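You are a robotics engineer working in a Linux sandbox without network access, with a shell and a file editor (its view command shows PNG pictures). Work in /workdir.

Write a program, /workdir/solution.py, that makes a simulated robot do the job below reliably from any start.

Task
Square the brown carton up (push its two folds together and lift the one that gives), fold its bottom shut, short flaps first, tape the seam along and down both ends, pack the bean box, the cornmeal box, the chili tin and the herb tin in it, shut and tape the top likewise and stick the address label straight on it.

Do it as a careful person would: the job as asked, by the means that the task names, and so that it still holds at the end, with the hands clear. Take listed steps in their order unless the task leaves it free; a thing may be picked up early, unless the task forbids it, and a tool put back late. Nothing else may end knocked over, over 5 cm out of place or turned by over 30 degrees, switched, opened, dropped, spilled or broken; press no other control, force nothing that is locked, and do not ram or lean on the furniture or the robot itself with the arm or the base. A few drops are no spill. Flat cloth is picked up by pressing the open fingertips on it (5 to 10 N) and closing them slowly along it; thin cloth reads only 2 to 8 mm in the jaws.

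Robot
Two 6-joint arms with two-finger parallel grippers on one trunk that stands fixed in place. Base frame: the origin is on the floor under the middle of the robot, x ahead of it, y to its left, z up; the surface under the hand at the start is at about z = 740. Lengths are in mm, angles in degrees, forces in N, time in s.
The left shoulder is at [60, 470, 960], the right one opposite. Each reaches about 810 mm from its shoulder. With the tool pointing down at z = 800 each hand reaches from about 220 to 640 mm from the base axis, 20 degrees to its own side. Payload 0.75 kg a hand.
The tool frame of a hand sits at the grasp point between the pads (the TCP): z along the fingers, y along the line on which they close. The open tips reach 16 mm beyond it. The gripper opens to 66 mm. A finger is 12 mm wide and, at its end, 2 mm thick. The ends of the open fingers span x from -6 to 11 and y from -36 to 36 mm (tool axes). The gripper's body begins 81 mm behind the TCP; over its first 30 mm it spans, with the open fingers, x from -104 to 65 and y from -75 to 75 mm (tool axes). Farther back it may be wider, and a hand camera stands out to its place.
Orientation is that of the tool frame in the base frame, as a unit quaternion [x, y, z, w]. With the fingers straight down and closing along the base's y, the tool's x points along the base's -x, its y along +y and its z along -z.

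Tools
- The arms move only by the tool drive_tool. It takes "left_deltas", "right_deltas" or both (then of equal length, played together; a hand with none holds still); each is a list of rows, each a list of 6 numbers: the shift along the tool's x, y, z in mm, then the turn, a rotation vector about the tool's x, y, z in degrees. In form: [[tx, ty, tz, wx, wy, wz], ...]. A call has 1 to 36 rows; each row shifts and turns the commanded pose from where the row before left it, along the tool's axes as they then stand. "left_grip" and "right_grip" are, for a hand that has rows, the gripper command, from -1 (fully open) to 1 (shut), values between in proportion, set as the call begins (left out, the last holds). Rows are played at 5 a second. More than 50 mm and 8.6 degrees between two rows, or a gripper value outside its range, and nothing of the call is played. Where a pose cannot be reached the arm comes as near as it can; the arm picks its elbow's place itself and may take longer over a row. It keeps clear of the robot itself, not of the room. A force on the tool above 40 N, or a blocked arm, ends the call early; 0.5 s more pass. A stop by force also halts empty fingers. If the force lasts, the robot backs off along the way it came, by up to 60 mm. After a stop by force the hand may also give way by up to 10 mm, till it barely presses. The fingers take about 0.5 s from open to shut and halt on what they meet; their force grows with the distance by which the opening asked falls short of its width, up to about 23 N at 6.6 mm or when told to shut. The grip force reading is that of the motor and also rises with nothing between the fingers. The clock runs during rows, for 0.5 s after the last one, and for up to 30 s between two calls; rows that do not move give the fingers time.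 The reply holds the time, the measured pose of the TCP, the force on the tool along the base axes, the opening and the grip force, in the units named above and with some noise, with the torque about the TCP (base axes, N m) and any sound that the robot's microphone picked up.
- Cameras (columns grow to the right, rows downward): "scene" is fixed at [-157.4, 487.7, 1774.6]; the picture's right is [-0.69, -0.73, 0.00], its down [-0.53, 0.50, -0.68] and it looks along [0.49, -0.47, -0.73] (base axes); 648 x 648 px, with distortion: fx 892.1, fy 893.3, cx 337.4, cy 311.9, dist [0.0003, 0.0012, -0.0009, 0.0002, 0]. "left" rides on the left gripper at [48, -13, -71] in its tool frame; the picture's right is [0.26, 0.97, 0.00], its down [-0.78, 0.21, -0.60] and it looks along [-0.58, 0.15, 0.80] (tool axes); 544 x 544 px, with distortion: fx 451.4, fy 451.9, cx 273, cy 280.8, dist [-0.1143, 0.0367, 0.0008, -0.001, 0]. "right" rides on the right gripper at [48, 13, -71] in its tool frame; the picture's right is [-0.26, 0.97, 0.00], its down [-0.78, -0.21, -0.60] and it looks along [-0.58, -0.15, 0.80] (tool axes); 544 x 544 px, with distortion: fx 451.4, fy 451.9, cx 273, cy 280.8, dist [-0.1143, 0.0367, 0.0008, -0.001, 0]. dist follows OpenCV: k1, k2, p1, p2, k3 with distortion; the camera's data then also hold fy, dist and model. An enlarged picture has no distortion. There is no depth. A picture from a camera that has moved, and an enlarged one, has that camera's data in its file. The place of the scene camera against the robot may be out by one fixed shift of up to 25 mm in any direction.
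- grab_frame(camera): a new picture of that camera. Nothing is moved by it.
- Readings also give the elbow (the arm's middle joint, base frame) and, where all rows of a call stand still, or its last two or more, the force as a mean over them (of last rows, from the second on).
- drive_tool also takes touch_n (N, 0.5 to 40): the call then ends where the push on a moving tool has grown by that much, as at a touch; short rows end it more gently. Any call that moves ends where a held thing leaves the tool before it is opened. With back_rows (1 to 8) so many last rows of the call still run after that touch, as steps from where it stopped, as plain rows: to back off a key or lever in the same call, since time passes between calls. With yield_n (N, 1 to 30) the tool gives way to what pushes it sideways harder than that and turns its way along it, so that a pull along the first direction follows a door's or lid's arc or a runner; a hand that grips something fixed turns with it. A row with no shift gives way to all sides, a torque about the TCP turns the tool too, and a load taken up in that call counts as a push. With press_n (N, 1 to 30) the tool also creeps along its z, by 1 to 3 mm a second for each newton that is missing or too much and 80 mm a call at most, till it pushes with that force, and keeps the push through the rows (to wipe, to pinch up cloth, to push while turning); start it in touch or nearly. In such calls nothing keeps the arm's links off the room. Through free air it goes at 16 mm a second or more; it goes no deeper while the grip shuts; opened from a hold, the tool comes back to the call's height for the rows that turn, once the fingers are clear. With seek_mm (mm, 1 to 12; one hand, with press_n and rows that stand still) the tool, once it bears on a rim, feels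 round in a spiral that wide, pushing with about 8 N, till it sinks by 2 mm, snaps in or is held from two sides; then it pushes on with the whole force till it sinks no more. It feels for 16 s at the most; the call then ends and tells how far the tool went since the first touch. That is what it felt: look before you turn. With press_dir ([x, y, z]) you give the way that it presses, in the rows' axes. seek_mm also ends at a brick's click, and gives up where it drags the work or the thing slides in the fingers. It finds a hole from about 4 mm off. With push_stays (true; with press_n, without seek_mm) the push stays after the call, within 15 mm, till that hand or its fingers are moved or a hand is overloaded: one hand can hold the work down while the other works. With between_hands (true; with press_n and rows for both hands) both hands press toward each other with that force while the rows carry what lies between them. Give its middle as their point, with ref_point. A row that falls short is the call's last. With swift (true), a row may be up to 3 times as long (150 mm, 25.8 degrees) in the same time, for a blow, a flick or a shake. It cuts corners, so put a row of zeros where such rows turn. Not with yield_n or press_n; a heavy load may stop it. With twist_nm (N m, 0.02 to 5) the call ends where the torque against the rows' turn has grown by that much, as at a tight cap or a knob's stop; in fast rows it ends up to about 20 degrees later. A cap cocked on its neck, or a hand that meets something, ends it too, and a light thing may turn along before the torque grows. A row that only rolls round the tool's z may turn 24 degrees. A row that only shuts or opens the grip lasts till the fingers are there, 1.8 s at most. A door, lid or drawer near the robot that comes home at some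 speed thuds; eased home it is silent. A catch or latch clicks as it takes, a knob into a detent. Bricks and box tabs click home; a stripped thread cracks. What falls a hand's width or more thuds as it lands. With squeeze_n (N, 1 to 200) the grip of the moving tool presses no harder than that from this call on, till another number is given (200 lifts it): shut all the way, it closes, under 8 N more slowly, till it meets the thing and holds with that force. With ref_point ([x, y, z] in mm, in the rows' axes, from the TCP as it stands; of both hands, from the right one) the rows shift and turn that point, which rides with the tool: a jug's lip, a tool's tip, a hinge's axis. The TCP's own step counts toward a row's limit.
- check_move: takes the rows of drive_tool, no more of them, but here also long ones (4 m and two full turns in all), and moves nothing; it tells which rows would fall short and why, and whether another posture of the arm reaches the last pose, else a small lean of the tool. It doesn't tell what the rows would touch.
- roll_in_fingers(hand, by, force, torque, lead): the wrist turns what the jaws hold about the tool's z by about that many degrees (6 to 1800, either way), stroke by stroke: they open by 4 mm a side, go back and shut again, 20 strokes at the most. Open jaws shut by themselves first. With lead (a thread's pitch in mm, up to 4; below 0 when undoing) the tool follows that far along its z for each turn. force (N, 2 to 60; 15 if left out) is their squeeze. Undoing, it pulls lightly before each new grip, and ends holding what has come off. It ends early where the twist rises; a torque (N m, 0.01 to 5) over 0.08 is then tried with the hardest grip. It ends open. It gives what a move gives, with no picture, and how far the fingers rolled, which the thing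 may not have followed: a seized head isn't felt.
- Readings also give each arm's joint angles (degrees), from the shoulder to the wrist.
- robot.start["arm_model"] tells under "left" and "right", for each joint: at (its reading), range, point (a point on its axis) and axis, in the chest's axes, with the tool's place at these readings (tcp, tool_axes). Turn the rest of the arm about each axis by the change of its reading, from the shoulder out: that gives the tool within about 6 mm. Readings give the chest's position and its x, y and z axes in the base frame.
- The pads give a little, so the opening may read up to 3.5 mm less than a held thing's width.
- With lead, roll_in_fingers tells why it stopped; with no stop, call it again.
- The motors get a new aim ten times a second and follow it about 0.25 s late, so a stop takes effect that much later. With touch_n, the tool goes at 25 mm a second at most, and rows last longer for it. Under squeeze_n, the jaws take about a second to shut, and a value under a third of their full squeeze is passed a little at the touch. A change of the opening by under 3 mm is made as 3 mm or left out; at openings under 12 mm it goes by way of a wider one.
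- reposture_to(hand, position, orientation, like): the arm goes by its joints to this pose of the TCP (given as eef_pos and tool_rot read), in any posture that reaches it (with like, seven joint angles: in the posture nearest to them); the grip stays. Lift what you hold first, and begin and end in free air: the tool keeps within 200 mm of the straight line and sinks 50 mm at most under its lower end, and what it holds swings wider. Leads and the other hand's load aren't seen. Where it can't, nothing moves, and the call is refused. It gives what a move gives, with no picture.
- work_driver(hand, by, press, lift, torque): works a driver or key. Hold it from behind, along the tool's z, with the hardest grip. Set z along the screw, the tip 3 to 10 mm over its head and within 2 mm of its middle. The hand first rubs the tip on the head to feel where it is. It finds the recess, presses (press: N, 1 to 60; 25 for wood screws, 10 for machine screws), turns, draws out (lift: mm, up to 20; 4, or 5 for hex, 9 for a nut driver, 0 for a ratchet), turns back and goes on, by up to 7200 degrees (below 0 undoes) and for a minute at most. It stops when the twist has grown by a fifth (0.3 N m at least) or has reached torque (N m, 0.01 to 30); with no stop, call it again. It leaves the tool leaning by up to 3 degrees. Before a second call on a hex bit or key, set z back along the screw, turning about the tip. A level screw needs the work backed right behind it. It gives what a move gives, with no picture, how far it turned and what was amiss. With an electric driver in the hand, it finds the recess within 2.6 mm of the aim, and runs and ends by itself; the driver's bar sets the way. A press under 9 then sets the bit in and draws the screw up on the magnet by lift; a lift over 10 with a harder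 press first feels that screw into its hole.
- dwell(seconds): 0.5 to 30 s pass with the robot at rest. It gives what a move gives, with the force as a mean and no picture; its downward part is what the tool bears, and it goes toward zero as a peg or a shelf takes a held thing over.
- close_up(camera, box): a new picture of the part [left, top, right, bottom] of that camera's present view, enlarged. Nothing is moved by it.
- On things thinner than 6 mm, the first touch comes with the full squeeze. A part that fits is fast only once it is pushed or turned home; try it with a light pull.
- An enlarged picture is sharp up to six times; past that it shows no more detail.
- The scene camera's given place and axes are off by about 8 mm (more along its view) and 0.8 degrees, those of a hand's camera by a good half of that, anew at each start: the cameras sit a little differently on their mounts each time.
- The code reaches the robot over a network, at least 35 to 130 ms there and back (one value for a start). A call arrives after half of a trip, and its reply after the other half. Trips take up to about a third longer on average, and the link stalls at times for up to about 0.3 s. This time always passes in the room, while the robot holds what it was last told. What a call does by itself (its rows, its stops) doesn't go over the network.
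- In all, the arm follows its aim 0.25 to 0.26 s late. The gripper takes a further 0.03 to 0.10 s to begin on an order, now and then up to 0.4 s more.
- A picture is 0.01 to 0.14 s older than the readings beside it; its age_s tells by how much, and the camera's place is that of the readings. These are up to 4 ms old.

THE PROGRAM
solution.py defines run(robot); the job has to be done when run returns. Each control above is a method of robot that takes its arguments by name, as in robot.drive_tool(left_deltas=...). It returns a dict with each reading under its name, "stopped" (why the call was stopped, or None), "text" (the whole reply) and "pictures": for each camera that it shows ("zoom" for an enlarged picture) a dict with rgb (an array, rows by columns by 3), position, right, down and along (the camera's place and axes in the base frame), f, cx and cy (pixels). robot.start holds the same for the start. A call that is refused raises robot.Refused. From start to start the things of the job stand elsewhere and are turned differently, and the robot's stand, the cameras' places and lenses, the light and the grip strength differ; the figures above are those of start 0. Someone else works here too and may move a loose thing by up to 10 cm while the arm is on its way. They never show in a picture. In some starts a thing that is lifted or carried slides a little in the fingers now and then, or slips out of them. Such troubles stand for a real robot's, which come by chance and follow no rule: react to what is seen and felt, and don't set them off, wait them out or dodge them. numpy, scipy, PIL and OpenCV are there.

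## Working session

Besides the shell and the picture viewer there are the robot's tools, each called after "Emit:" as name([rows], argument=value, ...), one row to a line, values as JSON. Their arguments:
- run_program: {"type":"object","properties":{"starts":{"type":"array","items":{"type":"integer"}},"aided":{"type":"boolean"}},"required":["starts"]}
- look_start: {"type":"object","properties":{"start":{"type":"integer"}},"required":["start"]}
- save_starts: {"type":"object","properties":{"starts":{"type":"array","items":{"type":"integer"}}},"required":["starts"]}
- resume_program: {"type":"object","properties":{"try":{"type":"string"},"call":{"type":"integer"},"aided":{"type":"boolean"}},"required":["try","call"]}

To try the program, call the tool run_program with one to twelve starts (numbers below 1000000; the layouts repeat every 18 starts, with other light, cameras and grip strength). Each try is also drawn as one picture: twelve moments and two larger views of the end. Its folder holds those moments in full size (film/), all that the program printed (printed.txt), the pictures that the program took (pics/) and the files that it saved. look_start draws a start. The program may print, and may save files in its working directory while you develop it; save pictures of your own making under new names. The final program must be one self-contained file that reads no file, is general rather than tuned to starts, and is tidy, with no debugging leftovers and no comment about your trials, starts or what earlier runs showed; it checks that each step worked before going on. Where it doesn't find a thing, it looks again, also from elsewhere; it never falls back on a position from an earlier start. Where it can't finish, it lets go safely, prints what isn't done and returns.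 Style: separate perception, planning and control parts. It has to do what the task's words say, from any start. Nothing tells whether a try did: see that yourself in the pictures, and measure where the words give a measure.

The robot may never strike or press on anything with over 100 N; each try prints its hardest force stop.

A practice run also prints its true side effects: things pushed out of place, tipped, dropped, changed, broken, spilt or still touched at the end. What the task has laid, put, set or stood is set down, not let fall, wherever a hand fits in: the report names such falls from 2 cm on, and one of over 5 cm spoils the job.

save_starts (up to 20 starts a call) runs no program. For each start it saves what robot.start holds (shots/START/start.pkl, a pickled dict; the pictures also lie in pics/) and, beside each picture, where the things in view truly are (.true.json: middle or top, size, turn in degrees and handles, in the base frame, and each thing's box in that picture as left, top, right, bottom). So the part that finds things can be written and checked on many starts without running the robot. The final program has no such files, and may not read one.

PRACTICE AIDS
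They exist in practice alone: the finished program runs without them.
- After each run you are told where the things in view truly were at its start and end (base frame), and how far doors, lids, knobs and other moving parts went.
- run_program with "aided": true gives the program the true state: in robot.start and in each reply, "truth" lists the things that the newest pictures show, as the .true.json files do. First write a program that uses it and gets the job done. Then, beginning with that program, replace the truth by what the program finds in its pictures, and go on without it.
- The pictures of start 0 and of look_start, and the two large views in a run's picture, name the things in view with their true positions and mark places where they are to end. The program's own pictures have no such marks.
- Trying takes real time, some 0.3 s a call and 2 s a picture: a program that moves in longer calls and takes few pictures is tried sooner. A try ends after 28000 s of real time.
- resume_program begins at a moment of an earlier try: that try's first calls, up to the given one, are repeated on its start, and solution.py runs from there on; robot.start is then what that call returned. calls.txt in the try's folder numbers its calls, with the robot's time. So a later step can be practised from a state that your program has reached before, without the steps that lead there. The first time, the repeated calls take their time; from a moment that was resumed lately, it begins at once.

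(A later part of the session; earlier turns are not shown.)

Emit:
run_program(starts=[36,37,39,40,43,45,46,48,50,53], aided=true)

```text
start 36: the program ran to its end; ended at 1284 s after 695 calls; force stops 0; side effects: none; picture: runs/108_start36/film.png
truly, at the start (base frame, mm): brown carton middle [422.0, -158.0, 742.0], turned -90.0 degrees; bean box middle [332.0, 28.0, 760.0], turned 0.0 degrees; brown carton inside top [377.0, -158.0, 818.0], turned -90.0 degrees; cornmeal box middle [467.0, 28.0, 760.0], turned 0.0 degrees; chili tin middle [307.0, 113.0, 760.0], turned -90.0 degrees; herb tin middle [442.0, 145.0, 760.0], turned 95.0 degrees; address label middle [552.0, 143.0, 815.0], turned -90.0 degrees; brown carton left bottom flap middle [337.0, -122.0, 748.0], turned to 0.0 degrees (shut 90.0, open 0.0); brown carton front bottom flap middle [333.0, -158.0, 742.0], turned to 0.0 degrees (shut 90.0, open 0.0); brown carton left wall middle [422.0, -122.0, 748.0], turned to 2.0 degrees (shut 90.0, open 0.0); brown carton back bottom flap middle [333.0, -307.0, 751.0], turned to 0.0 degrees (shut 90.0, open 0.0); brown carton back wall middle [422.0, -307.0, 751.0], turned to 178.0 degrees (shut 90.0, open 0.0); label feeder middle [578.0, 142.0, 777.0], turned -90.0 degrees; brown carton left top flap middle [507.0, -122.0, 748.0], turned to 0.0 degrees (shut 90.0, open 0.0); brown carton right bottom flap middle [337.0, -343.0, 744.0], turned to -0.0 degrees (shut 90.0, open 0.0); brown carton front top flap middle [511.0, -158.0, 742.0], turned to 0.0 degrees (shut 90.0, open 0.0)
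truly, at the end (base frame, mm): brown carton middle [420.0, -74.0, 792.0], turned -2.0 degrees; address label middle [429.0, -122.0, 845.0], turned -92.0 degrees; red tape gun middle [439.0, -544.0, 769.0], turned 7.0 degrees; wooden tray middle [397.0, 390.0, 752.0], turned -90.0 degrees; brown carton back wall middle [414.0, -228.0, 792.0], turned to 90.5 degrees (shut 90.0, open 0.0); brown carton back top flap middle [416.0, -190.0, 843.0], turned to 90.3 degrees (shut 90.0, open 0.0); brown carton left top flap middle [343.0, -148.0, 839.0], turned to 90.0 degrees (shut 90.0, open 0.0); brown carton right top flap middle [490.0, -155.0, 839.0], turned to 90.1 degrees (shut 90.0, open 0.0); lunch tin middle [320.0, 870.0, 760.0], turned -90.0 degrees; brown carton left wall middle [305.0, -147.0, 792.0], turned to 89.5 degrees (shut 90.0, open 0.0); brown carton front top flap middle [418.0, -113.0, 843.0], turned to 90.3 degrees (shut 90.0, open 0.0)
truly, parts that move: brown carton left bottom flap turns from 90 (shut) to 0 (open) degrees: 0 at the start, 0 to 140 on the way, 89.7 at the end; brown carton front bottom flap turns from 90 (shut) to 0 (open) degrees: 0 at the start, 0 to 90.4 on the way, 90 at the end; brown carton left wall turns from 90 (shut) to 0 (open) degrees: 2 at the start, 2 to 135 on the way, 89.5 at the end; brown carton back bottom flap turns from 90 (shut) to 0 (open) degrees: 0 at the start, -1.3 to 90.4 on the way, 90 at the end; brown carton back wall turns from 90 (shut) to 0 (open) degrees: 178 at the start, 45 to 178 on the way, 90.5 at the end; brown carton left top flap turns from 90 (shut) to 0 (open) degrees: 0 at the start, 0 to 132 on the way, 90 at the end; brown carton right bottom flap turns from 90 (shut) to 0 (open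) degrees: -0 at the start, -2.8 to 137.6 on the way, 89.7 at the end; brown carton front top flap turns from 90 (shut) to 0 (open) degrees: 0 at the start, -55.1 to 90.4 on the way, 90.3 at the end

start 37: the program ran to its end; ended at 1351 s after 733 calls; force stops 0; side effects: none; picture: runs/108_start37/film.png
truly, at the start (base frame, mm): brown carton middle [366.0, -216.0, 742.0], turned -77.0 degrees; bean box middle [518.0, 16.0, 760.0], turned -5.0 degrees; brown carton inside top [322.0, -227.0, 818.0], turned -77.0 degrees; cornmeal box middle [254.0, -4.0, 760.0], turned 1.0 degrees; chili tin middle [287.0, 136.0, 760.0], turned -19.0 degrees; herb tin middle [430.0, 96.0, 760.0], turned -35.0 degrees; address label middle [535.0, 144.0, 815.0], turned -88.0 degrees; brown carton left wall middle [357.0, -182.0, 748.0], turned to 2.0 degrees (shut 90.0, open 0.0); brown carton left top flap middle [440.0, -162.0, 748.0], turned to 0.0 degrees (shut 90.0, open 0.0); brown carton left bottom flap middle [275.0, -202.0, 748.0], turned to 0.0 degrees (shut 90.0, open 0.0); brown carton front top flap middle [452.0, -196.0, 742.0], turned to 0.0 degrees (shut 90.0, open 0.0); brown carton front bottom flap middle [279.0, -237.0, 742.0], turned to 0.0 degrees (shut 90.0, open 0.0); brown carton back wall middle [400.0, -362.0, 751.0], turned to 178.0 degrees (shut 90.0, open 0.0); brown carton back top flap middle [487.0, -341.0, 751.0], turned to 0.0 degrees (shut 90.0, open 0.0); brown carton back bottom flap middle [314.0, -383.0, 751.0], turned to 0.0 degrees (shut 90.0, open 0.0); brown carton right wall middle [408.0, -396.0, 744.0], turned to 2.0 degrees (shut 90.0, open 0.0)
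truly, at the end (base frame, mm): brown carton middle [417.0, -78.0, 792.0], turned -4.0 degrees; address label middle [418.0, -124.0, 845.0], turned -94.0 degrees; red tape gun middle [512.0, -555.0, 769.0], turned 11.0 degrees; wooden tray middle [347.0, 390.0, 752.0], turned -90.0 degrees; brown carton back wall middle [408.0, -231.0, 792.0], turned to 90.5 degrees (shut 90.0, open 0.0); brown carton back top flap middle [410.0, -193.0, 843.0], turned to 90.3 degrees (shut 90.0, open 0.0); brown carton left top flap middle [339.0, -149.0, 839.0], turned to 90.0 degrees (shut 90.0, open 0.0); brown carton right top flap middle [486.0, -160.0, 839.0], turned to 90.0 degrees (shut 90.0, open 0.0); brown carton back bottom flap middle [410.0, -193.0, 742.0], turned to 90.0 degrees (shut 90.0, open 0.0); lunch tin middle [270.0, 870.0, 760.0], turned -90.0 degrees; brown carton left wall middle [301.0, -147.0, 792.0], turned to 89.5 degrees (shut 90.0, open 0.0)
truly, parts that move: brown carton left wall turns from 90 (shut) to 0 (open) degrees: 2 at the start, 2 to 135 on the way, 89.5 at the end; brown carton left top flap turns from 90 (shut) to 0 (open) degrees: 0 at the start, 0 to 131.5 on the way, 90 at the end; brown carton left bottom flap turns from 90 (shut) to 0 (open) degrees: 0 at the start, 0 to 140.5 on the way, 89.7 at the end; brown carton front top flap turns from 90 (shut) to 0 (open) degrees: 0 at the start, -55.2 to 90.4 on the way, 90.3 at the end; brown carton front bottom flap turns from 90 (shut) to 0 (open) degrees: 0 at the start, 0 to 90.4 on the way, 90 at the end; brown carton back wall turns from 90 (shut) to 0 (open) degrees: 178 at the start, 45 to 178 on the way, 90.5 at the end; brown carton back top flap turns from 90 (shut) to 0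 (open) degrees: 0 at the start, -64.5 to 90.3 on the way, 90.3 at the end; brown carton back bottom flap turns from 90 (shut) to 0 (open) degrees: 0 at the start, -1.4 to 90.4 on the way, 90 at the end

start 39: the program ran to its end; ended at 1667 s after 903 calls; force stops 0; side effects: none; picture: runs/108_start39/film.png
truly, at the start (base frame, mm): brown carton middle [365.0, -110.0, 742.0], turned -66.0 degrees; bean box middle [329.0, 82.0, 760.0], turned -11.0 degrees; brown carton inside top [325.0, -129.0, 818.0], turned -66.0 degrees; cornmeal box middle [521.0, 149.0, 760.0], turned 30.0 degrees; chili tin middle [279.0, 164.0, 760.0], turned -9.0 degrees; herb tin middle [402.0, 196.0, 760.0], turned 37.0 degrees; address label middle [636.0, 141.0, 815.0], turned -90.0 degrees; brown carton left bottom flap middle [273.0, -113.0, 748.0], turned to 0.0 degrees (shut 90.0, open 0.0); brown carton left wall middle [351.0, -78.0, 748.0], turned to 2.0 degrees (shut 90.0, open 0.0); brown carton front bottom flap middle [284.0, -147.0, 742.0], turned to 0.0 degrees (shut 90.0, open 0.0); brown carton left top flap middle [428.0, -43.0, 748.0], turned to 0.0 degrees (shut 90.0, open 0.0); brown carton front top flap middle [446.0, -74.0, 742.0], turned to 0.0 degrees (shut 90.0, open 0.0); brown carton back bottom flap middle [346.0, -284.0, 751.0], turned to 0.0 degrees (shut 90.0, open 0.0); brown carton back wall middle [427.0, -247.0, 751.0], turned to 178.0 degrees (shut 90.0, open 0.0); brown carton right bottom flap middle [364.0, -314.0, 744.0], turned to -0.0 degrees (shut 90.0, open 0.0); brown carton right wall middle [442.0, -279.0, 744.0], turned to 2.0 degrees (shut 90.0, open 0.0)
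truly, at the end (base frame, mm): brown carton middle [410.0, -75.0, 792.0], turned -4.0 degrees; address label middle [419.0, -121.0, 845.0], turned -94.0 degrees; red tape gun middle [454.0, -453.0, 769.0], turned 10.0 degrees; wooden tray middle [397.0, 440.0, 752.0], turned -90.0 degrees; brown carton back wall middle [400.0, -229.0, 792.0], turned to 90.5 degrees (shut 90.0, open 0.0); brown carton back top flap middle [403.0, -191.0, 843.0], turned to 90.3 degrees (shut 90.0, open 0.0); brown carton left top flap middle [332.0, -147.0, 839.0], turned to 90.0 degrees (shut 90.0, open 0.0); brown carton right top flap middle [478.0, -157.0, 839.0], turned to 90.0 degrees (shut 90.0, open 0.0)
truly, parts that move: brown carton left bottom flap turns from 90 (shut) to 0 (open) degrees: 0 at the start, 0 to 140.3 on the way, 89.7 at the end; brown carton left wall turns from 90 (shut) to 0 (open) degrees: 2 at the start, 2 to 135 on the way, 89.5 at the end; brown carton front bottom flap turns from 90 (shut) to 0 (open) degrees: 0 at the start, 0 to 90.4 on the way, 90 at the end; brown carton left top flap turns from 90 (shut) to 0 (open) degrees: 0 at the start, 0 to 130.5 on the way, 90 at the end; brown carton front top flap turns from 90 (shut) to 0 (open) degrees: 0 at the start, -54.9 to 90.4 on the way, 90.3 at the end; brown carton back bottom flap turns from 90 (shut) to 0 (open) degrees: 0 at the start, -1.4 to 90.4 on the way, 90 at the end; brown carton back wall turns from 90 (shut) to 0 (open) degrees: 178 at the start, 45 to 178 on the way, 90.5 at the end; brown carton right bottom flap turns from 90 (shut) to 0 (open) degrees: -0 at the start, -2.6 to 138.4 on the way, 89.7 at the end

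start 40: the program ran to its end; ended at 1625 s after 851 calls; force stops 1, the hardest at 40 N; side effects: none; picture: runs/108_start40/film.png
truly, at the start (base frame, mm): brown carton middle [352.0, -215.0, 742.0], turned -90.0 degrees; bean box middle [255.0, -3.0, 760.0], turned -8.0 degrees; brown carton inside top [307.0, -214.0, 818.0], turned -90.0 degrees; cornmeal box middle [392.0, -54.0, 760.0], turned 1.0 degrees; chili tin middle [574.0, -107.0, 760.0], turned -88.0 degrees; herb tin middle [253.0, 78.0, 760.0], turned 3.0 degrees; address label middle [557.0, 100.0, 815.0], turned -95.0 degrees; brown carton front top flap middle [441.0, -215.0, 742.0], turned to 0.0 degrees (shut 90.0, open 0.0); brown carton left top flap middle [437.0, -180.0, 748.0], turned to 0.0 degrees (shut 90.0, open 0.0); brown carton left wall middle [352.0, -179.0, 748.0], turned to 2.0 degrees (shut 90.0, open 0.0); brown carton back top flap middle [440.0, -365.0, 751.0], turned to 0.0 degrees (shut 90.0, open 0.0); brown carton back wall middle [351.0, -364.0, 751.0], turned to 178.0 degrees (shut 90.0, open 0.0); brown carton left bottom flap middle [267.0, -179.0, 748.0], turned to 0.0 degrees (shut 90.0, open 0.0); brown carton front bottom flap middle [263.0, -214.0, 742.0], turned to 0.0 degrees (shut 90.0, open 0.0); brown carton back bottom flap middle [263.0, -364.0, 751.0], turned to 0.0 degrees (shut 90.0, open 0.0); label feeder middle [583.0, 98.0, 777.0], turned -95.0 degrees
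truly, at the end (base frame, mm): brown carton middle [393.0, -90.0, 792.0], turned 5.0 degrees; bean box middle [355.0, -136.0, 767.0], turned -176.0 degrees; brown carton inside top [400.0, -166.0, 748.0], turned 5.0 degrees; cornmeal box middle [360.0, -208.0, 767.0], turned -175.0 degrees; chili tin middle [451.0, -129.0, 767.0], turned -112.0 degrees; herb tin middle [455.0, -201.0, 767.0], turned 6.0 degrees; address label middle [557.0, 100.0, 815.0], turned -95.0 degrees; red tape gun middle [441.0, -558.0, 769.0], turned 17.0 degrees; brown carton back top flap middle [415.0, -264.0, 874.0], turned to -34.5 degrees (shut 90.0, open 0.0); wooden tray middle [347.0, 340.0, 752.0], turned -90.0 degrees; brown carton back wall middle [413.0, -242.0, 792.0], turned to 92.5 degrees (shut 90.0, open 0.0); brown carton left top flap middle [283.0, -177.0, 876.0], turned to -12.6 degrees (shut 90.0, open 0.0); brown carton left wall middle [292.0, -176.0, 792.0], turned to 87.5 degrees (shut 90.0, open 0.0); brown carton right top flap middle [513.0, -156.0, 877.0], turned to 1.4 degrees (shut 90.0, open 0.0); brown carton back bottom flap middle [410.0, -204.0, 742.0], turned to 90.1 degrees (shut 90.0, open 0.0)
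truly, parts that move: brown carton front top flap turns from 90 (shut) to 0 (open) degrees: 0 at the start, -64.3 to 2.3 on the way, -26.9 at the end; brown carton left top flap turns from 90 (shut) to 0 (open) degrees: 0 at the start, -41.1 to 6.3 on the way, -12.6 at the end; brown carton left wall turns from 90 (shut) to 0 (open) degrees: 2 at the start, 2 to 135 on the way, 87.5 at the end; brown carton back top flap turns from 90 (shut) to 0 (open) degrees: 0 at the start, -64.3 to 3.5 on the way, -34.5 at the end; brown carton back wall turns from 90 (shut) to 0 (open) degrees: 178 at the start, 45 to 178 on the way, 92.5 at the end; brown carton left bottom flap turns from 90 (shut) to 0 (open) degrees: 0 at the start, 0 to 140.5 on the way, 89.8 at the end; brown carton front bottom flap turns from 90 (shut) to 0 (open) degrees: 0 at the start, 0 to 90.4 on the way, 90.1 at the end; brown carton back bottom flap turns from 90 (shut) to 0 (open) degrees: 0 at the start, -1 to 90.4 on the way, 90.1 at the end

start 43: the program ran to its end; ended at 1312 s after 722 calls; force stops 0; side effects: none; picture: runs/108_start43/film.png
truly, at the start (base frame, mm): brown carton middle [436.0, -179.0, 742.0], turned -114.0 degrees; bean box middle [323.0, -5.0, 760.0], turned 1.0 degrees; brown carton inside top [395.0, -161.0, 818.0], turned -114.0 degrees; cornmeal box middle [574.0, 22.0, 760.0], turned -19.0 degrees; chili tin middle [454.0, 194.0, 760.0], turned -90.0 degrees; herb tin middle [465.0, 45.0, 760.0], turned 145.0 degrees; address label middle [552.0, 143.0, 815.0], turned -90.0 degrees; brown carton left bottom flap middle [373.0, -112.0, 748.0], turned to 0.0 degrees (shut 90.0, open 0.0); brown carton front bottom flap middle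 [355.0, -142.0, 742.0], turned to 0.0 degrees (shut 90.0, open 0.0); brown carton back bottom flap middle [293.0, -279.0, 751.0], turned to 0.0 degrees (shut 90.0, open 0.0); brown carton left wall middle [450.0, -147.0, 748.0], turned to 2.0 degrees (shut 90.0, open 0.0); brown carton right bottom flap middle [282.0, -312.0, 744.0], turned to -0.0 degrees (shut 90.0, open 0.0); label feeder middle [578.0, 142.0, 777.0], turned -90.0 degrees; brown carton back wall middle [374.0, -316.0, 751.0], turned to 178.0 degrees (shut 90.0, open 0.0); wooden tray middle [397.0, 390.0, 752.0], turned -90.0 degrees; brown carton right wall middle [359.0, -348.0, 744.0], turned to 2.0 degrees (shut 90.0, open 0.0)
truly, at the end (base frame, mm): brown carton middle [411.0, -74.0, 792.0], turned -2.0 degrees; address label middle [421.0, -119.0, 845.0], turned -90.0 degrees; red tape gun middle [442.0, -554.0, 769.0], turned 7.0 degrees; wooden tray middle [397.0, 390.0, 752.0], turned -90.0 degrees; brown carton back wall middle [406.0, -228.0, 792.0], turned to 90.1 degrees (shut 90.0, open 0.0); brown carton back top flap middle [407.0, -190.0, 843.0], turned to 90.3 degrees (shut 90.0, open 0.0); brown carton left top flap middle [335.0, -149.0, 839.0], turned to 90.0 degrees (shut 90.0, open 0.0); brown carton right top flap middle [482.0, -153.0, 839.0], turned to 90.0 degrees (shut 90.0, open 0.0); brown carton back bottom flap middle [407.0, -190.0, 742.0], turned to 90.0 degrees (shut 90.0, open 0.0); lunch tin middle [320.0, 870.0, 760.0], turned -90.0 degrees; brown carton left wall middle [297.0, -148.0, 792.0], turned to 89.9 degrees (shut 90.0, open 0.0); brown carton front top flap middle [410.0, -112.0, 843.0], turned to 90.3 degrees (shut 90.0, open 0.0)
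truly, parts that move: brown carton left bottom flap turns from 90 (shut) to 0 (open) degrees: 0 at the start, 0 to 141.3 on the way, 89.7 at the end; brown carton front bottom flap turns from 90 (shut) to 0 (open) degrees: 0 at the start, 0 to 90.4 on the way, 90 at the end; brown carton back bottom flap turns from 90 (shut) to 0 (open) degrees: 0 at the start, -0.9 to 90.4 on the way, 90 at the end; brown carton left wall turns from 90 (shut) to 0 (open) degrees: 2 at the start, 2 to 135 on the way, 89.9 at the end; brown carton right bottom flap turns from 90 (shut) to 0 (open) degrees: -0 at the start, -2.7 to 139.3 on the way, 89.7 at the end; brown carton back wall turns from 90 (shut) to 0 (open) degrees: 178 at the start, 45 to 178 on the way, 90.1 at the end; brown carton right wall turns from 90 (shut) to 0 (open) degrees: 2 at the start, 2 to 135 on the way, 89.9 at the end; brown carton right top flap turns from 90 (shut) to 0 (open) degrees: -0 at the start, -0 to 131.9 on the way, 90 at the end

start 45: the program ran to its end; ended at 1580 s after 864 calls; force stops 0; side effects: none; picture: runs/108_start45/film.png
truly, at the start (base frame, mm): brown carton middle [389.0, -235.0, 742.0], turned -118.0 degrees; bean box middle [282.0, -37.0, 760.0], turned -14.0 degrees; brown carton inside top [350.0, -214.0, 818.0], turned -118.0 degrees; cornmeal box middle [427.0, -15.0, 760.0], turned 56.0 degrees; chili tin middle [262.0, 57.0, 760.0], turned 108.0 degrees; herb tin middle [442.0, 104.0, 760.0], turned -178.0 degrees; address label middle [570.0, 36.0, 815.0], turned -102.0 degrees; brown carton left wall middle [406.0, -204.0, 748.0], turned to 2.0 degrees (shut 90.0, open 0.0); brown carton back wall middle [318.0, -367.0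, 751.0], turned to 178.0 degrees (shut 90.0, open 0.0); brown carton left bottom flap middle [331.0, -164.0, 748.0], turned to 0.0 degrees (shut 90.0, open 0.0); brown carton left top flap middle [481.0, -244.0, 748.0], turned to 0.0 degrees (shut 90.0, open 0.0); brown carton front bottom flap middle [311.0, -193.0, 742.0], turned to 0.0 degrees (shut 90.0, open 0.0); brown carton front top flap middle [468.0, -277.0, 742.0], turned to 0.0 degrees (shut 90.0, open 0.0); brown carton back bottom flap middle [240.0, -325.0, 751.0], turned to 0.0 degrees (shut 90.0, open 0.0); brown carton back top flap middle [396.0, -409.0, 751.0], turned to 0.0 degrees (shut 90.0, open 0.0); brown carton right wall middle [302.0, -398.0, 744.0], turned to 2.0 degrees (shut 90.0, open 0.0)
truly, at the end (base frame, mm): brown carton middle [401.0, -74.0, 792.0], turned -2.0 degrees; address label middle [404.0, -119.0, 845.0], turned -92.0 degrees; red tape gun middle [414.0, -579.0, 769.0], turned -9.0 degrees; wooden tray middle [347.0, 340.0, 752.0], turned -90.0 degrees; brown carton back wall middle [395.0, -228.0, 792.0], turned to 90.5 degrees (shut 90.0, open 0.0); brown carton back top flap middle [397.0, -190.0, 843.0], turned to 90.3 degrees (shut 90.0, open 0.0); lunch tin middle [270.0, 820.0, 760.0], turned -90.0 degrees; leaflet middle [700.0, -344.0, 873.0], turned -95.0 degrees; brown carton left top flap middle [324.0, -148.0, 839.0], turned to 90.0 degrees (shut 90.0, open 0.0); brown carton right top flap middle [472.0, -154.0, 839.0], turned to 90.0 degrees (shut 90.0, open 0.0); brown carton back bottom flap middle [397.0, -190.0, 742.0], turned to 90.0 degrees (shut 90.0, open 0.0); carrier stand middle [417.0, 875.0, 791.0], turned 0.0 degrees
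truly, parts that move: brown carton left wall turns from 90 (shut) to 0 (open) degrees: 2 at the start, 2 to 135 on the way, 89.5 at the end; brown carton back wall turns from 90 (shut) to 0 (open) degrees: 178 at the start, 45 to 178 on the way, 90.5 at the end; brown carton left bottom flap turns from 90 (shut) to 0 (open) degrees: 0 at the start, 0 to 138.5 on the way, 89.7 at the end; brown carton left top flap turns from 90 (shut) to 0 (open) degrees: 0 at the start, 0 to 130.7 on the way, 90 at the end; brown carton front bottom flap turns from 90 (shut) to 0 (open) degrees: 0 at the start, 0 to 90.4 on the way, 90 at the end; brown carton front top flap turns from 90 (shut) to 0 (open) degrees: 0 at the start, -55.7 to 90.4 on the way, 90.3 at the end; brown carton back bottom flap turns from 90 (shut) to 0 (open) degrees: 0 at the start, -1.5 to 90.4 on the way, 90 at the end; brown carton back top flap turns from 90 (shut) to 0 (open) degrees: 0 at the start, -64.1 to 90.4 on the way, 90.3 at the end

start 46: the program ran to its end; ended at 1386 s after 725 calls; force stops 0; side effects: none; picture: runs/108_start46/film.png
truly, at the start (base frame, mm): brown carton middle [372.0, -158.0, 742.0], turned -90.0 degrees; bean box middle [279.0, 132.0, 760.0], turned -108.0 degrees; brown carton inside top [327.0, -158.0, 818.0], turned -90.0 degrees; cornmeal box middle [417.0, 28.0, 760.0], turned 0.0 degrees; chili tin middle [519.0, -1.0, 760.0], turned 60.0 degrees; herb tin middle [386.0, 141.0, 760.0], turned -108.0 degrees; address label middle [502.0, 143.0, 815.0], turned -90.0 degrees; brown carton left wall middle [372.0, -122.0, 748.0], turned to 2.0 degrees (shut 90.0, open 0.0); brown carton left bottom flap middle [287.0, -122.0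, 748.0], turned to 0.0 degrees (shut 90.0, open 0.0); brown carton front bottom flap middle [283.0, -158.0, 742.0], turned to 0.0 degrees (shut 90.0, open 0.0); brown carton left top flap middle [457.0, -122.0, 748.0], turned to 0.0 degrees (shut 90.0, open 0.0); brown carton front top flap middle [461.0, -158.0, 742.0], turned to 0.0 degrees (shut 90.0, open 0.0); label feeder middle [528.0, 142.0, 777.0], turned -90.0 degrees; brown carton back wall middle [372.0, -307.0, 751.0], turned to 178.0 degrees (shut 90.0, open 0.0); brown carton back bottom flap middle [283.0, -307.0, 751.0], turned to 0.0 degrees (shut 90.0, open 0.0); brown carton back top flap middle [461.0, -307.0, 751.0], turned to 0.0 degrees (shut 90.0, open 0.0)
truly, at the end (base frame, mm): brown carton middle [417.0, -73.0, 792.0], turned -2.0 degrees; address label middle [424.0, -118.0, 845.0], turned -91.0 degrees; red tape gun middle [399.0, -541.0, 769.0], turned 0.0 degrees; wooden tray middle [347.0, 390.0, 752.0], turned -90.0 degrees; brown carton back wall middle [411.0, -227.0, 792.0], turned to 90.1 degrees (shut 90.0, open 0.0); brown carton back top flap middle [412.0, -189.0, 843.0], turned to 90.3 degrees (shut 90.0, open 0.0); brown carton left top flap middle [340.0, -147.0, 839.0], turned to 90.0 degrees (shut 90.0, open 0.0); brown carton right top flap middle [488.0, -153.0, 839.0], turned to 90.1 degrees (shut 90.0, open 0.0); brown carton back bottom flap middle [412.0, -189.0, 742.0], turned to 90.0 degrees (shut 90.0, open 0.0); brown carton left wall middle [302.0, -146.0, 792.0], turned to 89.9 degrees (shut 90.0, open 0.0)
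truly, parts that move: brown carton left wall turns from 90 (shut) to 0 (open) degrees: 2 at the start, 2 to 135 on the way, 89.9 at the end; brown carton left bottom flap turns from 90 (shut) to 0 (open) degrees: 0 at the start, 0 to 139.7 on the way, 89.7 at the end; brown carton front bottom flap turns from 90 (shut) to 0 (open) degrees: 0 at the start, 0 to 90.4 on the way, 90 at the end; brown carton left top flap turns from 90 (shut) to 0 (open) degrees: 0 at the start, 0 to 131.9 on the way, 90 at the end; brown carton front top flap turns from 90 (shut) to 0 (open) degrees: 0 at the start, -58.4 to 90.4 on the way, 90.3 at the end; brown carton back wall turns from 90 (shut) to 0 (open) degrees: 178 at the start, 45 to 178 on the way, 90.1 at the end; brown carton back bottom flap turns from 90 (shut) to 0 (open) degrees: 0 at the start, -1.5 to 90.4 on the way, 90 at the end; brown carton back top flap turns from 90 (shut) to 0 (open) degrees: 0 at the start, -62.8 to 90.4 on the way, 90.3 at the end

start 48: the program ran to its end; ended at 1653 s after 883 calls; force stops 6, the hardest at 40 N; side effects: none; picture: runs/108_start48/film.png
truly, at the start (base frame, mm): bean box middle [263.0, 51.0, 760.0], turned -32.0 degrees; brown carton inside top [413.0, -200.0, 818.0], turned -129.0 degrees; cornmeal box middle [425.0, 3.0, 760.0], turned 179.0 degrees; chili tin middle [257.0, -51.0, 760.0], turned 94.0 degrees; herb tin middle [534.0, -2.0, 760.0], turned 95.0 degrees; address label middle [407.0, 122.0, 815.0], turned -74.0 degrees; label feeder middle [432.0, 129.0, 777.0], turned -74.0 degrees; brown carton front bottom flap middle [378.0, -172.0, 742.0], turned to 0.0 degrees (shut 90.0, open 0.0); brown carton left bottom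 flap middle [403.0, -147.0, 748.0], turned to 0.0 degrees (shut 90.0, open 0.0); brown carton left wall middle [470.0, -200.0, 748.0], turned to 2.0 degrees (shut 90.0, open 0.0); brown carton back bottom flap middle [285.0, -289.0, 751.0], turned to 0.0 degrees (shut 90.0, open 0.0); brown carton back wall middle [354.0, -345.0, 751.0], turned to 178.0 degrees (shut 90.0, open 0.0); brown carton right bottom flap middle [266.0, -319.0, 744.0], turned to -0.0 degrees (shut 90.0, open 0.0); brown carton right wall middle [332.0, -372.0, 744.0], turned to 2.0 degrees (shut 90.0, open 0.0); brown carton left top flap middle [536.0, -253.0, 748.0], turned to 0.0 degrees (shut 90.0, open 0.0); brown carton front top flap middle [517.0, -283.0, 742.0], turned to 0.0 degrees (shut 90.0, open 0.0)
truly, at the end (base frame, mm): brown carton middle [414.0, -85.0, 792.0], turned -11.0 degrees; address label middle [398.0, 131.0, 815.0], turned -81.0 degrees; red tape gun middle [435.0, -527.0, 769.0], turned -6.0 degrees; wooden tray middle [347.0, 390.0, 752.0], turned -90.0 degrees; brown carton back wall middle [386.0, -237.0, 792.0], turned to 90.5 degrees (shut 90.0, open 0.0); brown carton back top flap middle [394.0, -199.0, 843.0], turned to 90.6 degrees (shut 90.0, open 0.0); brown carton left top flap middle [328.0, -147.0, 836.0], turned to 94.1 degrees (shut 90.0, open 0.0); brown carton back bottom flap middle [394.0, -199.0, 742.0], turned to 90.0 degrees (shut 90.0, open 0.0); brown carton front top flap middle [407.0, -123.0, 843.0], turned to 90.6 degrees (shut 90.0, open 0.0); lunch tin middle [270.0, 870.0, 760.0], turned -90.0 degrees
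truly, parts that move: brown carton front bottom flap turns from 90 (shut) to 0 (open) degrees: 0 at the start, 0 to 90.4 on the way, 90 at the end; brown carton left bottom flap turns from 90 (shut) to 0 (open) degrees: 0 at the start, 0 to 141.9 on the way, 89.7 at the end; brown carton left wall turns from 90 (shut) to 0 (open) degrees: 2 at the start, 2 to 135 on the way, 89.5 at the end; brown carton back bottom flap turns from 90 (shut) to 0 (open) degrees: 0 at the start, -1 to 90.4 on the way, 90 at the end; brown carton back wall turns from 90 (shut) to 0 (open) degrees: 178 at the start, 45 to 178 on the way, 90.5 at the end; brown carton right bottom flap turns from 90 (shut) to 0 (open) degrees: -0 at the start, -3.2 to 140 on the way, 89.7 at the end; brown carton right wall turns from 90 (shut) to 0 (open) degrees: 2 at the start, 2 to 135 on the way, 89.5 at the end; brown carton left top flap turns from 90 (shut) to 0 (open) degrees: 0 at the start, -0.1 to 132 on the way, 94.1 at the end

start 50: the program ran to its end; ended at 1599 s after 885 calls; force stops 2, the hardest at 52 N; side effects: none; picture: runs/108_start50/film.png
truly, at the start (base frame, mm): bean box middle [282.0, -72.0, 760.0], turned 0.0 degrees; brown carton inside top [327.0, -258.0, 818.0], turned -90.0 degrees; cornmeal box middle [417.0, -72.0, 760.0], turned 0.0 degrees; chili tin middle [369.0, 49.0, 760.0], turned 23.0 degrees; herb tin middle [274.0, 86.0, 760.0], turned -19.0 degrees; address label middle [502.0, 43.0, 815.0], turned -90.0 degrees; label feeder middle [528.0, 42.0, 777.0], turned -90.0 degrees; brown carton left wall middle [372.0, -222.0, 748.0], turned to 2.0 degrees (shut 90.0, open 0.0); brown carton left top flap middle [457.0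, -222.0, 748.0], turned to 0.0 degrees (shut 90.0, open 0.0); brown carton front top flap middle [461.0, -258.0, 742.0], turned to 0.0 degrees (shut 90.0, open 0.0); brown carton left bottom flap middle [287.0, -222.0, 748.0], turned to 0.0 degrees (shut 90.0, open 0.0); brown carton front bottom flap middle [283.0, -258.0, 742.0], turned to 0.0 degrees (shut 90.0, open 0.0); wooden tray middle [347.0, 290.0, 752.0], turned -90.0 degrees; brown carton back wall middle [372.0, -407.0, 751.0], turned to 178.0 degrees (shut 90.0, open 0.0); brown carton back top flap middle [461.0, -407.0, 751.0], turned to 0.0 degrees (shut 90.0, open 0.0); brown carton back bottom flap middle [283.0, -407.0, 751.0], turned to 0.0 degrees (shut 90.0, open 0.0)
truly, at the end (base frame, mm): brown carton middle [414.0, -80.0, 792.0], turned -4.0 degrees; address label middle [501.0, -5.0, 808.0], turned -142.0 degrees; red tape gun middle [379.0, -647.0, 769.0], turned 5.0 degrees; wooden tray middle [347.0, 290.0, 752.0], turned -90.0 degrees; brown carton back wall middle [404.0, -234.0, 792.0], turned to 90.5 degrees (shut 90.0, open 0.0); brown carton back top flap middle [407.0, -196.0, 843.0], turned to 90.3 degrees (shut 90.0, open 0.0); lunch tin middle [270.0, 770.0, 760.0], turned -90.0 degrees; carrier stand middle [417.0, 825.0, 791.0], turned 0.0 degrees; brown carton left top flap middle [336.0, -151.0, 839.0], turned to 90.2 degrees (shut 90.0, open 0.0); brown carton right top flap middle [483.0, -163.0, 839.0], turned to 90.2 degrees (shut 90.0, open 0.0); brown carton back bottom flap middle [407.0, -196.0, 742.0], turned to 90.0 degrees (shut 90.0, open 0.0); brown carton front top flap middle [412.0, -118.0, 843.0], turned to 90.3 degrees (shut 90.0, open 0.0); brown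 carton left wall middle [298.0, -149.0, 792.0], turned to 89.5 degrees (shut 90.0, open 0.0)
truly, parts that move: brown carton left wall turns from 90 (shut) to 0 (open) degrees: 2 at the start, 2 to 135 on the way, 89.5 at the end; brown carton left top flap turns from 90 (shut) to 0 (open) degrees: 0 at the start, 0 to 131.9 on the way, 90.2 at the end; brown carton front top flap turns from 90 (shut) to 0 (open) degrees: 0 at the start, -57.5 to 90.4 on the way, 90.3 at the end; brown carton left bottom flap turns from 90 (shut) to 0 (open) degrees: 0 at the start, 0 to 139.4 on the way, 89.7 at the end; brown carton front bottom flap turns from 90 (shut) to 0 (open) degrees: 0 at the start, -0.6 to 90.4 on the way, 90 at the end; brown carton back wall turns from 90 (shut) to 0 (open) degrees: 178 at the start, 45 to 178 on the way, 90.5 at the end; brown carton back top flap turns from 90 (shut) to 0 (open) degrees: 0 at the start, -62.9 to 90.4 on the way, 90.3 at the end; brown carton back bottom flap turns from 90 (shut) to 0 (open) degrees: 0 at the start, -1.7 to 90.4 on the way, 90 at the end

start 53: the program ran to its end; ended at 1310 s after 664 calls; force stops 0; side effects: none; picture: runs/108_start53/film.png
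truly, at the start (base frame, mm): brown carton middle [417.0, -167.0, 742.0], turned -104.0 degrees; bean box middle [264.0, 9.0, 760.0], turned 3.0 degrees; brown carton inside top [373.0, -157.0, 818.0], turned -104.0 degrees; cornmeal box middle [405.0, 50.0, 760.0], turned -48.0 degrees; chili tin middle [236.0, 88.0, 760.0], turned -80.0 degrees; herb tin middle [397.0, 164.0, 760.0], turned -154.0 degrees; address label middle [548.0, 90.0, 815.0], turned -105.0 degrees; brown carton left bottom flap middle [343.0, -113.0, 748.0], turned to 0.0 degrees (shut 90.0, open 0.0); brown carton front bottom flap middle [330.0, -146.0, 742.0], turned to 0.0 degrees (shut 90.0, open 0.0); brown carton left wall middle [425.0, -133.0, 748.0], turned to 2.0 degrees (shut 90.0, open 0.0); brown carton back bottom flap middle [294.0, -291.0, 751.0], turned to 0.0 degrees (shut 90.0, open 0.0); brown carton left top flap middle [507.0, -154.0, 748.0], turned to 0.0 degrees (shut 90.0, open 0.0); brown carton back wall middle [380.0, -313.0, 751.0], turned to 178.0 degrees (shut 90.0, open 0.0); brown carton front top flap middle [503.0, -189.0, 742.0], turned to 0.0 degrees (shut 90.0, open 0.0); brown carton right bottom flap middle [289.0, -326.0, 744.0], turned to -0.0 degrees (shut 90.0, open 0.0); brown carton right wall middle [372.0, -347.0, 744.0], turned to 2.0 degrees (shut 90.0, open 0.0)
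truly, at the end (base frame, mm): brown carton middle [412.0, -70.0, 792.0], turned -1.0 degrees; address label middle [421.0, -110.0, 845.0], turned -88.0 degrees; red tape gun middle [400.0, -587.0, 769.0], turned -4.0 degrees; wooden tray middle [347.0, 390.0, 752.0], turned -90.0 degrees; brown carton back wall middle [410.0, -223.0, 792.0], turned to 90.3 degrees (shut 90.0, open 0.0); brown carton back top flap middle [410.0, -185.0, 843.0], turned to 90.3 degrees (shut 90.0, open 0.0); brown carton left top flap middle [337.0, -145.0, 839.0], turned to 90.0 degrees (shut 90.0, open 0.0); brown carton right top flap middle [484.0, -148.0, 839.0], turned to 90.0 degrees (shut 90.0, open 0.0); lunch tin middle [270.0, 870.0, 760.0], turned -90.0 degrees
truly, parts that move: brown carton left bottom flap turns from 90 (shut) to 0 (open) degrees: 0 at the start, 0 to 139.8 on the way, 89.7 at the end; brown carton front bottom flap turns from 90 (shut) to 0 (open) degrees: 0 at the start, -0.2 to 90.4 on the way, 90 at the end; brown carton left wall turns from 90 (shut) to 0 (open) degrees: 2 at the start, 2 to 135 on the way, 89.7 at the end; brown carton back bottom flap turns from 90 (shut) to 0 (open) degrees: 0 at the start, -1 to 90.3 on the way, 90 at the end; brown carton left top flap turns from 90 (shut) to 0 (open) degrees: 0 at the start, 0 to 131.9 on the way, 90 at the end; brown carton back wall turns from 90 (shut) to 0 (open) degrees: 178 at the start, 45 to 178 on the way, 90.3 at the end; brown carton front top flap turns from 90 (shut) to 0 (open) degrees: 0 at the start, -56.8 to 90.4 on the way, 90.3 at the end; brown carton right bottom flap turns from 90 (shut) to 0 (open) degrees: -0 at the start, -3.5 to 137.7 on the way, 89.7 at the end
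```

```bash
cd /workdir && W=210 N=16 ./sum 108
```

```text
--- 36: == CK 692 before 15finish t=1274.3
ALL DONE 1283.7
real time 1617 cpu 59
--- 37: == CK 730 before 15finish t=1341.5
  RETRY 416 the cornmeal box was not where it had been ['pack_all:2209', 'pack:2194', 'pick:1600', 'verify:1571']
ALL DONE 1350.9
real time 1632 cpu 64
--- 39: == CK 900 before 15finish t=1657.7
  RETRY 398 the tape did not take ['tape:2116']
ALL DONE 1667.3
real time 2080 cpu 71
--- 40: == CK 435 before 09pack_all t=851.4
  RETRY 118 the chili tin is not in the hand ['make_room:1735', '<genexpr>:1735', 'bring:1650', 'shift:1635', 'pick:1606', 'check_hold:1616']
  RETRY 379 the long flaps did not stay spread ['spread:2169']
  RETRY 392 the long flaps did not stay spread ['spread:2169']
  RETRY 405 the long flaps did not stay spread ['spread:2169']
  RETRY 420 the long flaps did not stay spread ['spread:2169']
  RETRY 618 the herb tin is not to be seen ['pack_all:2217', 'seek:1717', 'seek:1555']
  RETRY 697 the herb tin is not to be seen ['pack_all:2217', 'seek:1717', 'seek:1555']
  RETRY 775 the herb tin is not to be seen ['pack_all:2217', 'seek:1717', 'seek:1555']
  STOP 844 stopped in row 23 (right hand): the force on the tool passed its limit at 40 N (the readings are from after the stop); the commanded pose is now the measured on
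  RETRY 844 stopped in row 23 (right hand): the force on the tool passed its limit at 40 N (the readings are from after the stop); the commanded pose is now the measured one ['pack_all:2217', 'seek:1717', 'seek
  RETRY 845 a pose is out of the right arm's reach ['recover:1705', 'free_hands:1695', 'back_off:1495', 'move:1370', 'between:1278', 'waypoint:1268']
  RETRY 846 a pose is out of the right arm's reach ['recover:1705', 'free_hands:1695', 'back_off:1495', 'move:1370', 'between:1278', 'waypoint:1268']
TROUBLE pack_all a pose is out of the right arm's reach ['attempt:53', 'recover:1705', 'free_hands:1695', 'back_off:1495', 'move:1370', 'between:1278', 'waypoint:1268']
real time 1629 cpu 87
--- 43: == CK 719 before 15finish t=1302.5
ALL DONE 1311.9
real time 1585 cpu 59
--- 45: == CK 861 before 15finish t=1569.8
  RETRY 485 the tape did not take ['tape:2116']
ALL DONE 1579.6
real time 1898 cpu 68
--- 46: == CK 722 before 15finish t=1376.3
  STOP 359 stopped in row 5 (left hand): the held thing left the tool; the commanded pose is now the measured one
  RETRY 359 stopped in row 5 (left hand): the held thing left the tool; the commanded pose is now the measured one ['pack_all:2209', 'pack:2192', 'fetch:2186', 'bring:1644', 'shift:1635', 'pick:1605', 'move:138
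  RETRY 366 the cornmeal box is not in the hand ['recover:1705', 'free_hands:1698', 'check_hold:1616']
  STOP 538 stopped in row 8 (right hand): the held thing left the tool; the commanded pose is now the measured one
  RETRY 538 stopped in row 8 (right hand): the held thing left the tool; the commanded pose is now the measured one ['tape:2104', 'take_gun:1972', 'move:1380', 'play:1401']
  RETRY 546 the tape gun is not in the hand ['recover:1705', 'free_hands:1698', 'check_hold:1616']
ALL DONE 1385.7
real time 1683 cpu 74
--- 48: == CK 819 before 14label t=1536.7
  RETRY 467 stopped in row 25 (left hand): the force on the tool passed its limit at 40 N (the readings are from after the stop); the commanded pose is now the measured one ['flip:2134', 'travel:1477', 'move:13
  STOP 477 stopped (left hand): the force on the tool passed its limit at 40 N (the readings are from after the stop); the commanded pose is now the measured one
  OOR 823 row 22 (row 22: the arm would meet the robot's body; short by 11.0 mm and 5.0 degrees)
  RETRY 823 left hand out of reach, approached as far as the arm can ['label:2262', 'peel_label:2228', 'travel:1477', 'move:1380', 'play:1401']
  OOR 834 row 13 (row 13: the arm would meet the robot's body; short by 8.0 mm and 3.0 degrees)
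  RETRY 834 left hand out of reach, approached as far as the arm can ['label:2262', 'peel_label:2228', 'travel:1477', 'move:1380', 'play:1401']
  OOR 845 row 13 (row 13: the arm would meet the robot's body; short by 8.0 mm and 3.0 degrees)
  RETRY 845 left hand out of reach, approached as far as the arm can ['label:2262', 'peel_label:2228', 'travel:1477', 'move:1380', 'play:1401']
  OOR 856 row 13 (row 13: the arm would meet the robot's body; short by 7.0 mm and 3.0 degrees)
  RETRY 856 left hand out of reach, approached as far as the arm can ['label:2262', 'peel_label:2228', 'travel:1477', 'move:1380', 'play:1401']
  OOR 867 row 13 (row 13: the arm would meet the robot's body; short by 8.0 mm and 3.0 degrees)
  RETRY 867 left hand out of reach, approached as far as the arm can ['label:2262', 'peel_label:2228', 'travel:1477', 'move:1380', 'play:1401']
  OOR 878 row 13 (row 13: the arm would meet the robot's body; short by 8.0 mm and 3.0 degrees)
  RETRY 878 left hand out of reach, approached as far as the arm can ['label:2262', 'peel_label:2228', 'travel:1477', 'move:1380', 'play:1401']
TROUBLE label left hand out of reach, approached as far as the arm can ['attempt:54', 'label:2262', 'peel_label:2228', 'travel:1477', 'move:1380', 'play:1401']
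real time 1887 cpu 73
--- 50: == CK 835 before 14label t=1497.6
  RETRY 119 the herb tin is not in the hand ['make_room:1735', '<genexpr>:1735', 'bring:1644', 'shift:1635', 'pick:1606', 'check_hold:1616']
  STOP 179 stopped in row 5 (left hand): the force on the tool passed its limit at 52 N (the readings are from after the stop); the commanded pose is now the measured one
  RETRY 179 stopped in row 5 (left hand): the force on the tool passed its limit at 52 N (the readings are from after the stop); the commanded pose is now the measured one ['square:1842', 'bend_over:1822', 'mov
  STOP 194 stopped in row 4 (left hand): the force on the tool passed its limit at 45 N (the readings are from after the stop); the commanded pose is now the measured one
  RETRY 194 stopped in row 4 (left hand): the force on the tool passed its limit at 45 N (the readings are from after the stop); the commanded pose is now the measured one ['square:1842', 'bend_over:1822', 'mov
  RETRY 209 the fold did not give ['square:1841', 'lift_fold:1816']
  RETRY 842 the label was not where it had been ['label:2262', 'peel_label:2227', 'verify:1571']
  RETRY 850 a pose is out of the left arm's reach ['label:2262', 'peel_label:2228', 'travel:1473']
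  RETRY 858 a pose is out of the left arm's reach ['label:2262', 'peel_label:2228', 'travel:1473']
  RETRY 866 a pose is out of the left arm's reach ['label:2262', 'peel_label:2228', 'travel:1473']
  RETRY 874 a pose is out of the left arm's reach ['label:2262', 'peel_label:2228', 'travel:1473']
  RETRY 882 a pose is out of the left arm's reach ['label:2262', 'peel_label:2228', 'travel:1473']
TROUBLE label a pose is out of the left arm's reach ['attempt:54', 'label:2262', 'peel_label:2228', 'travel:1473']
real time 1860 cpu 76
--- 53: == CK 661 before 15finish t=1300.7
ALL DONE 1310.2
real time 1598 cpu 61
```

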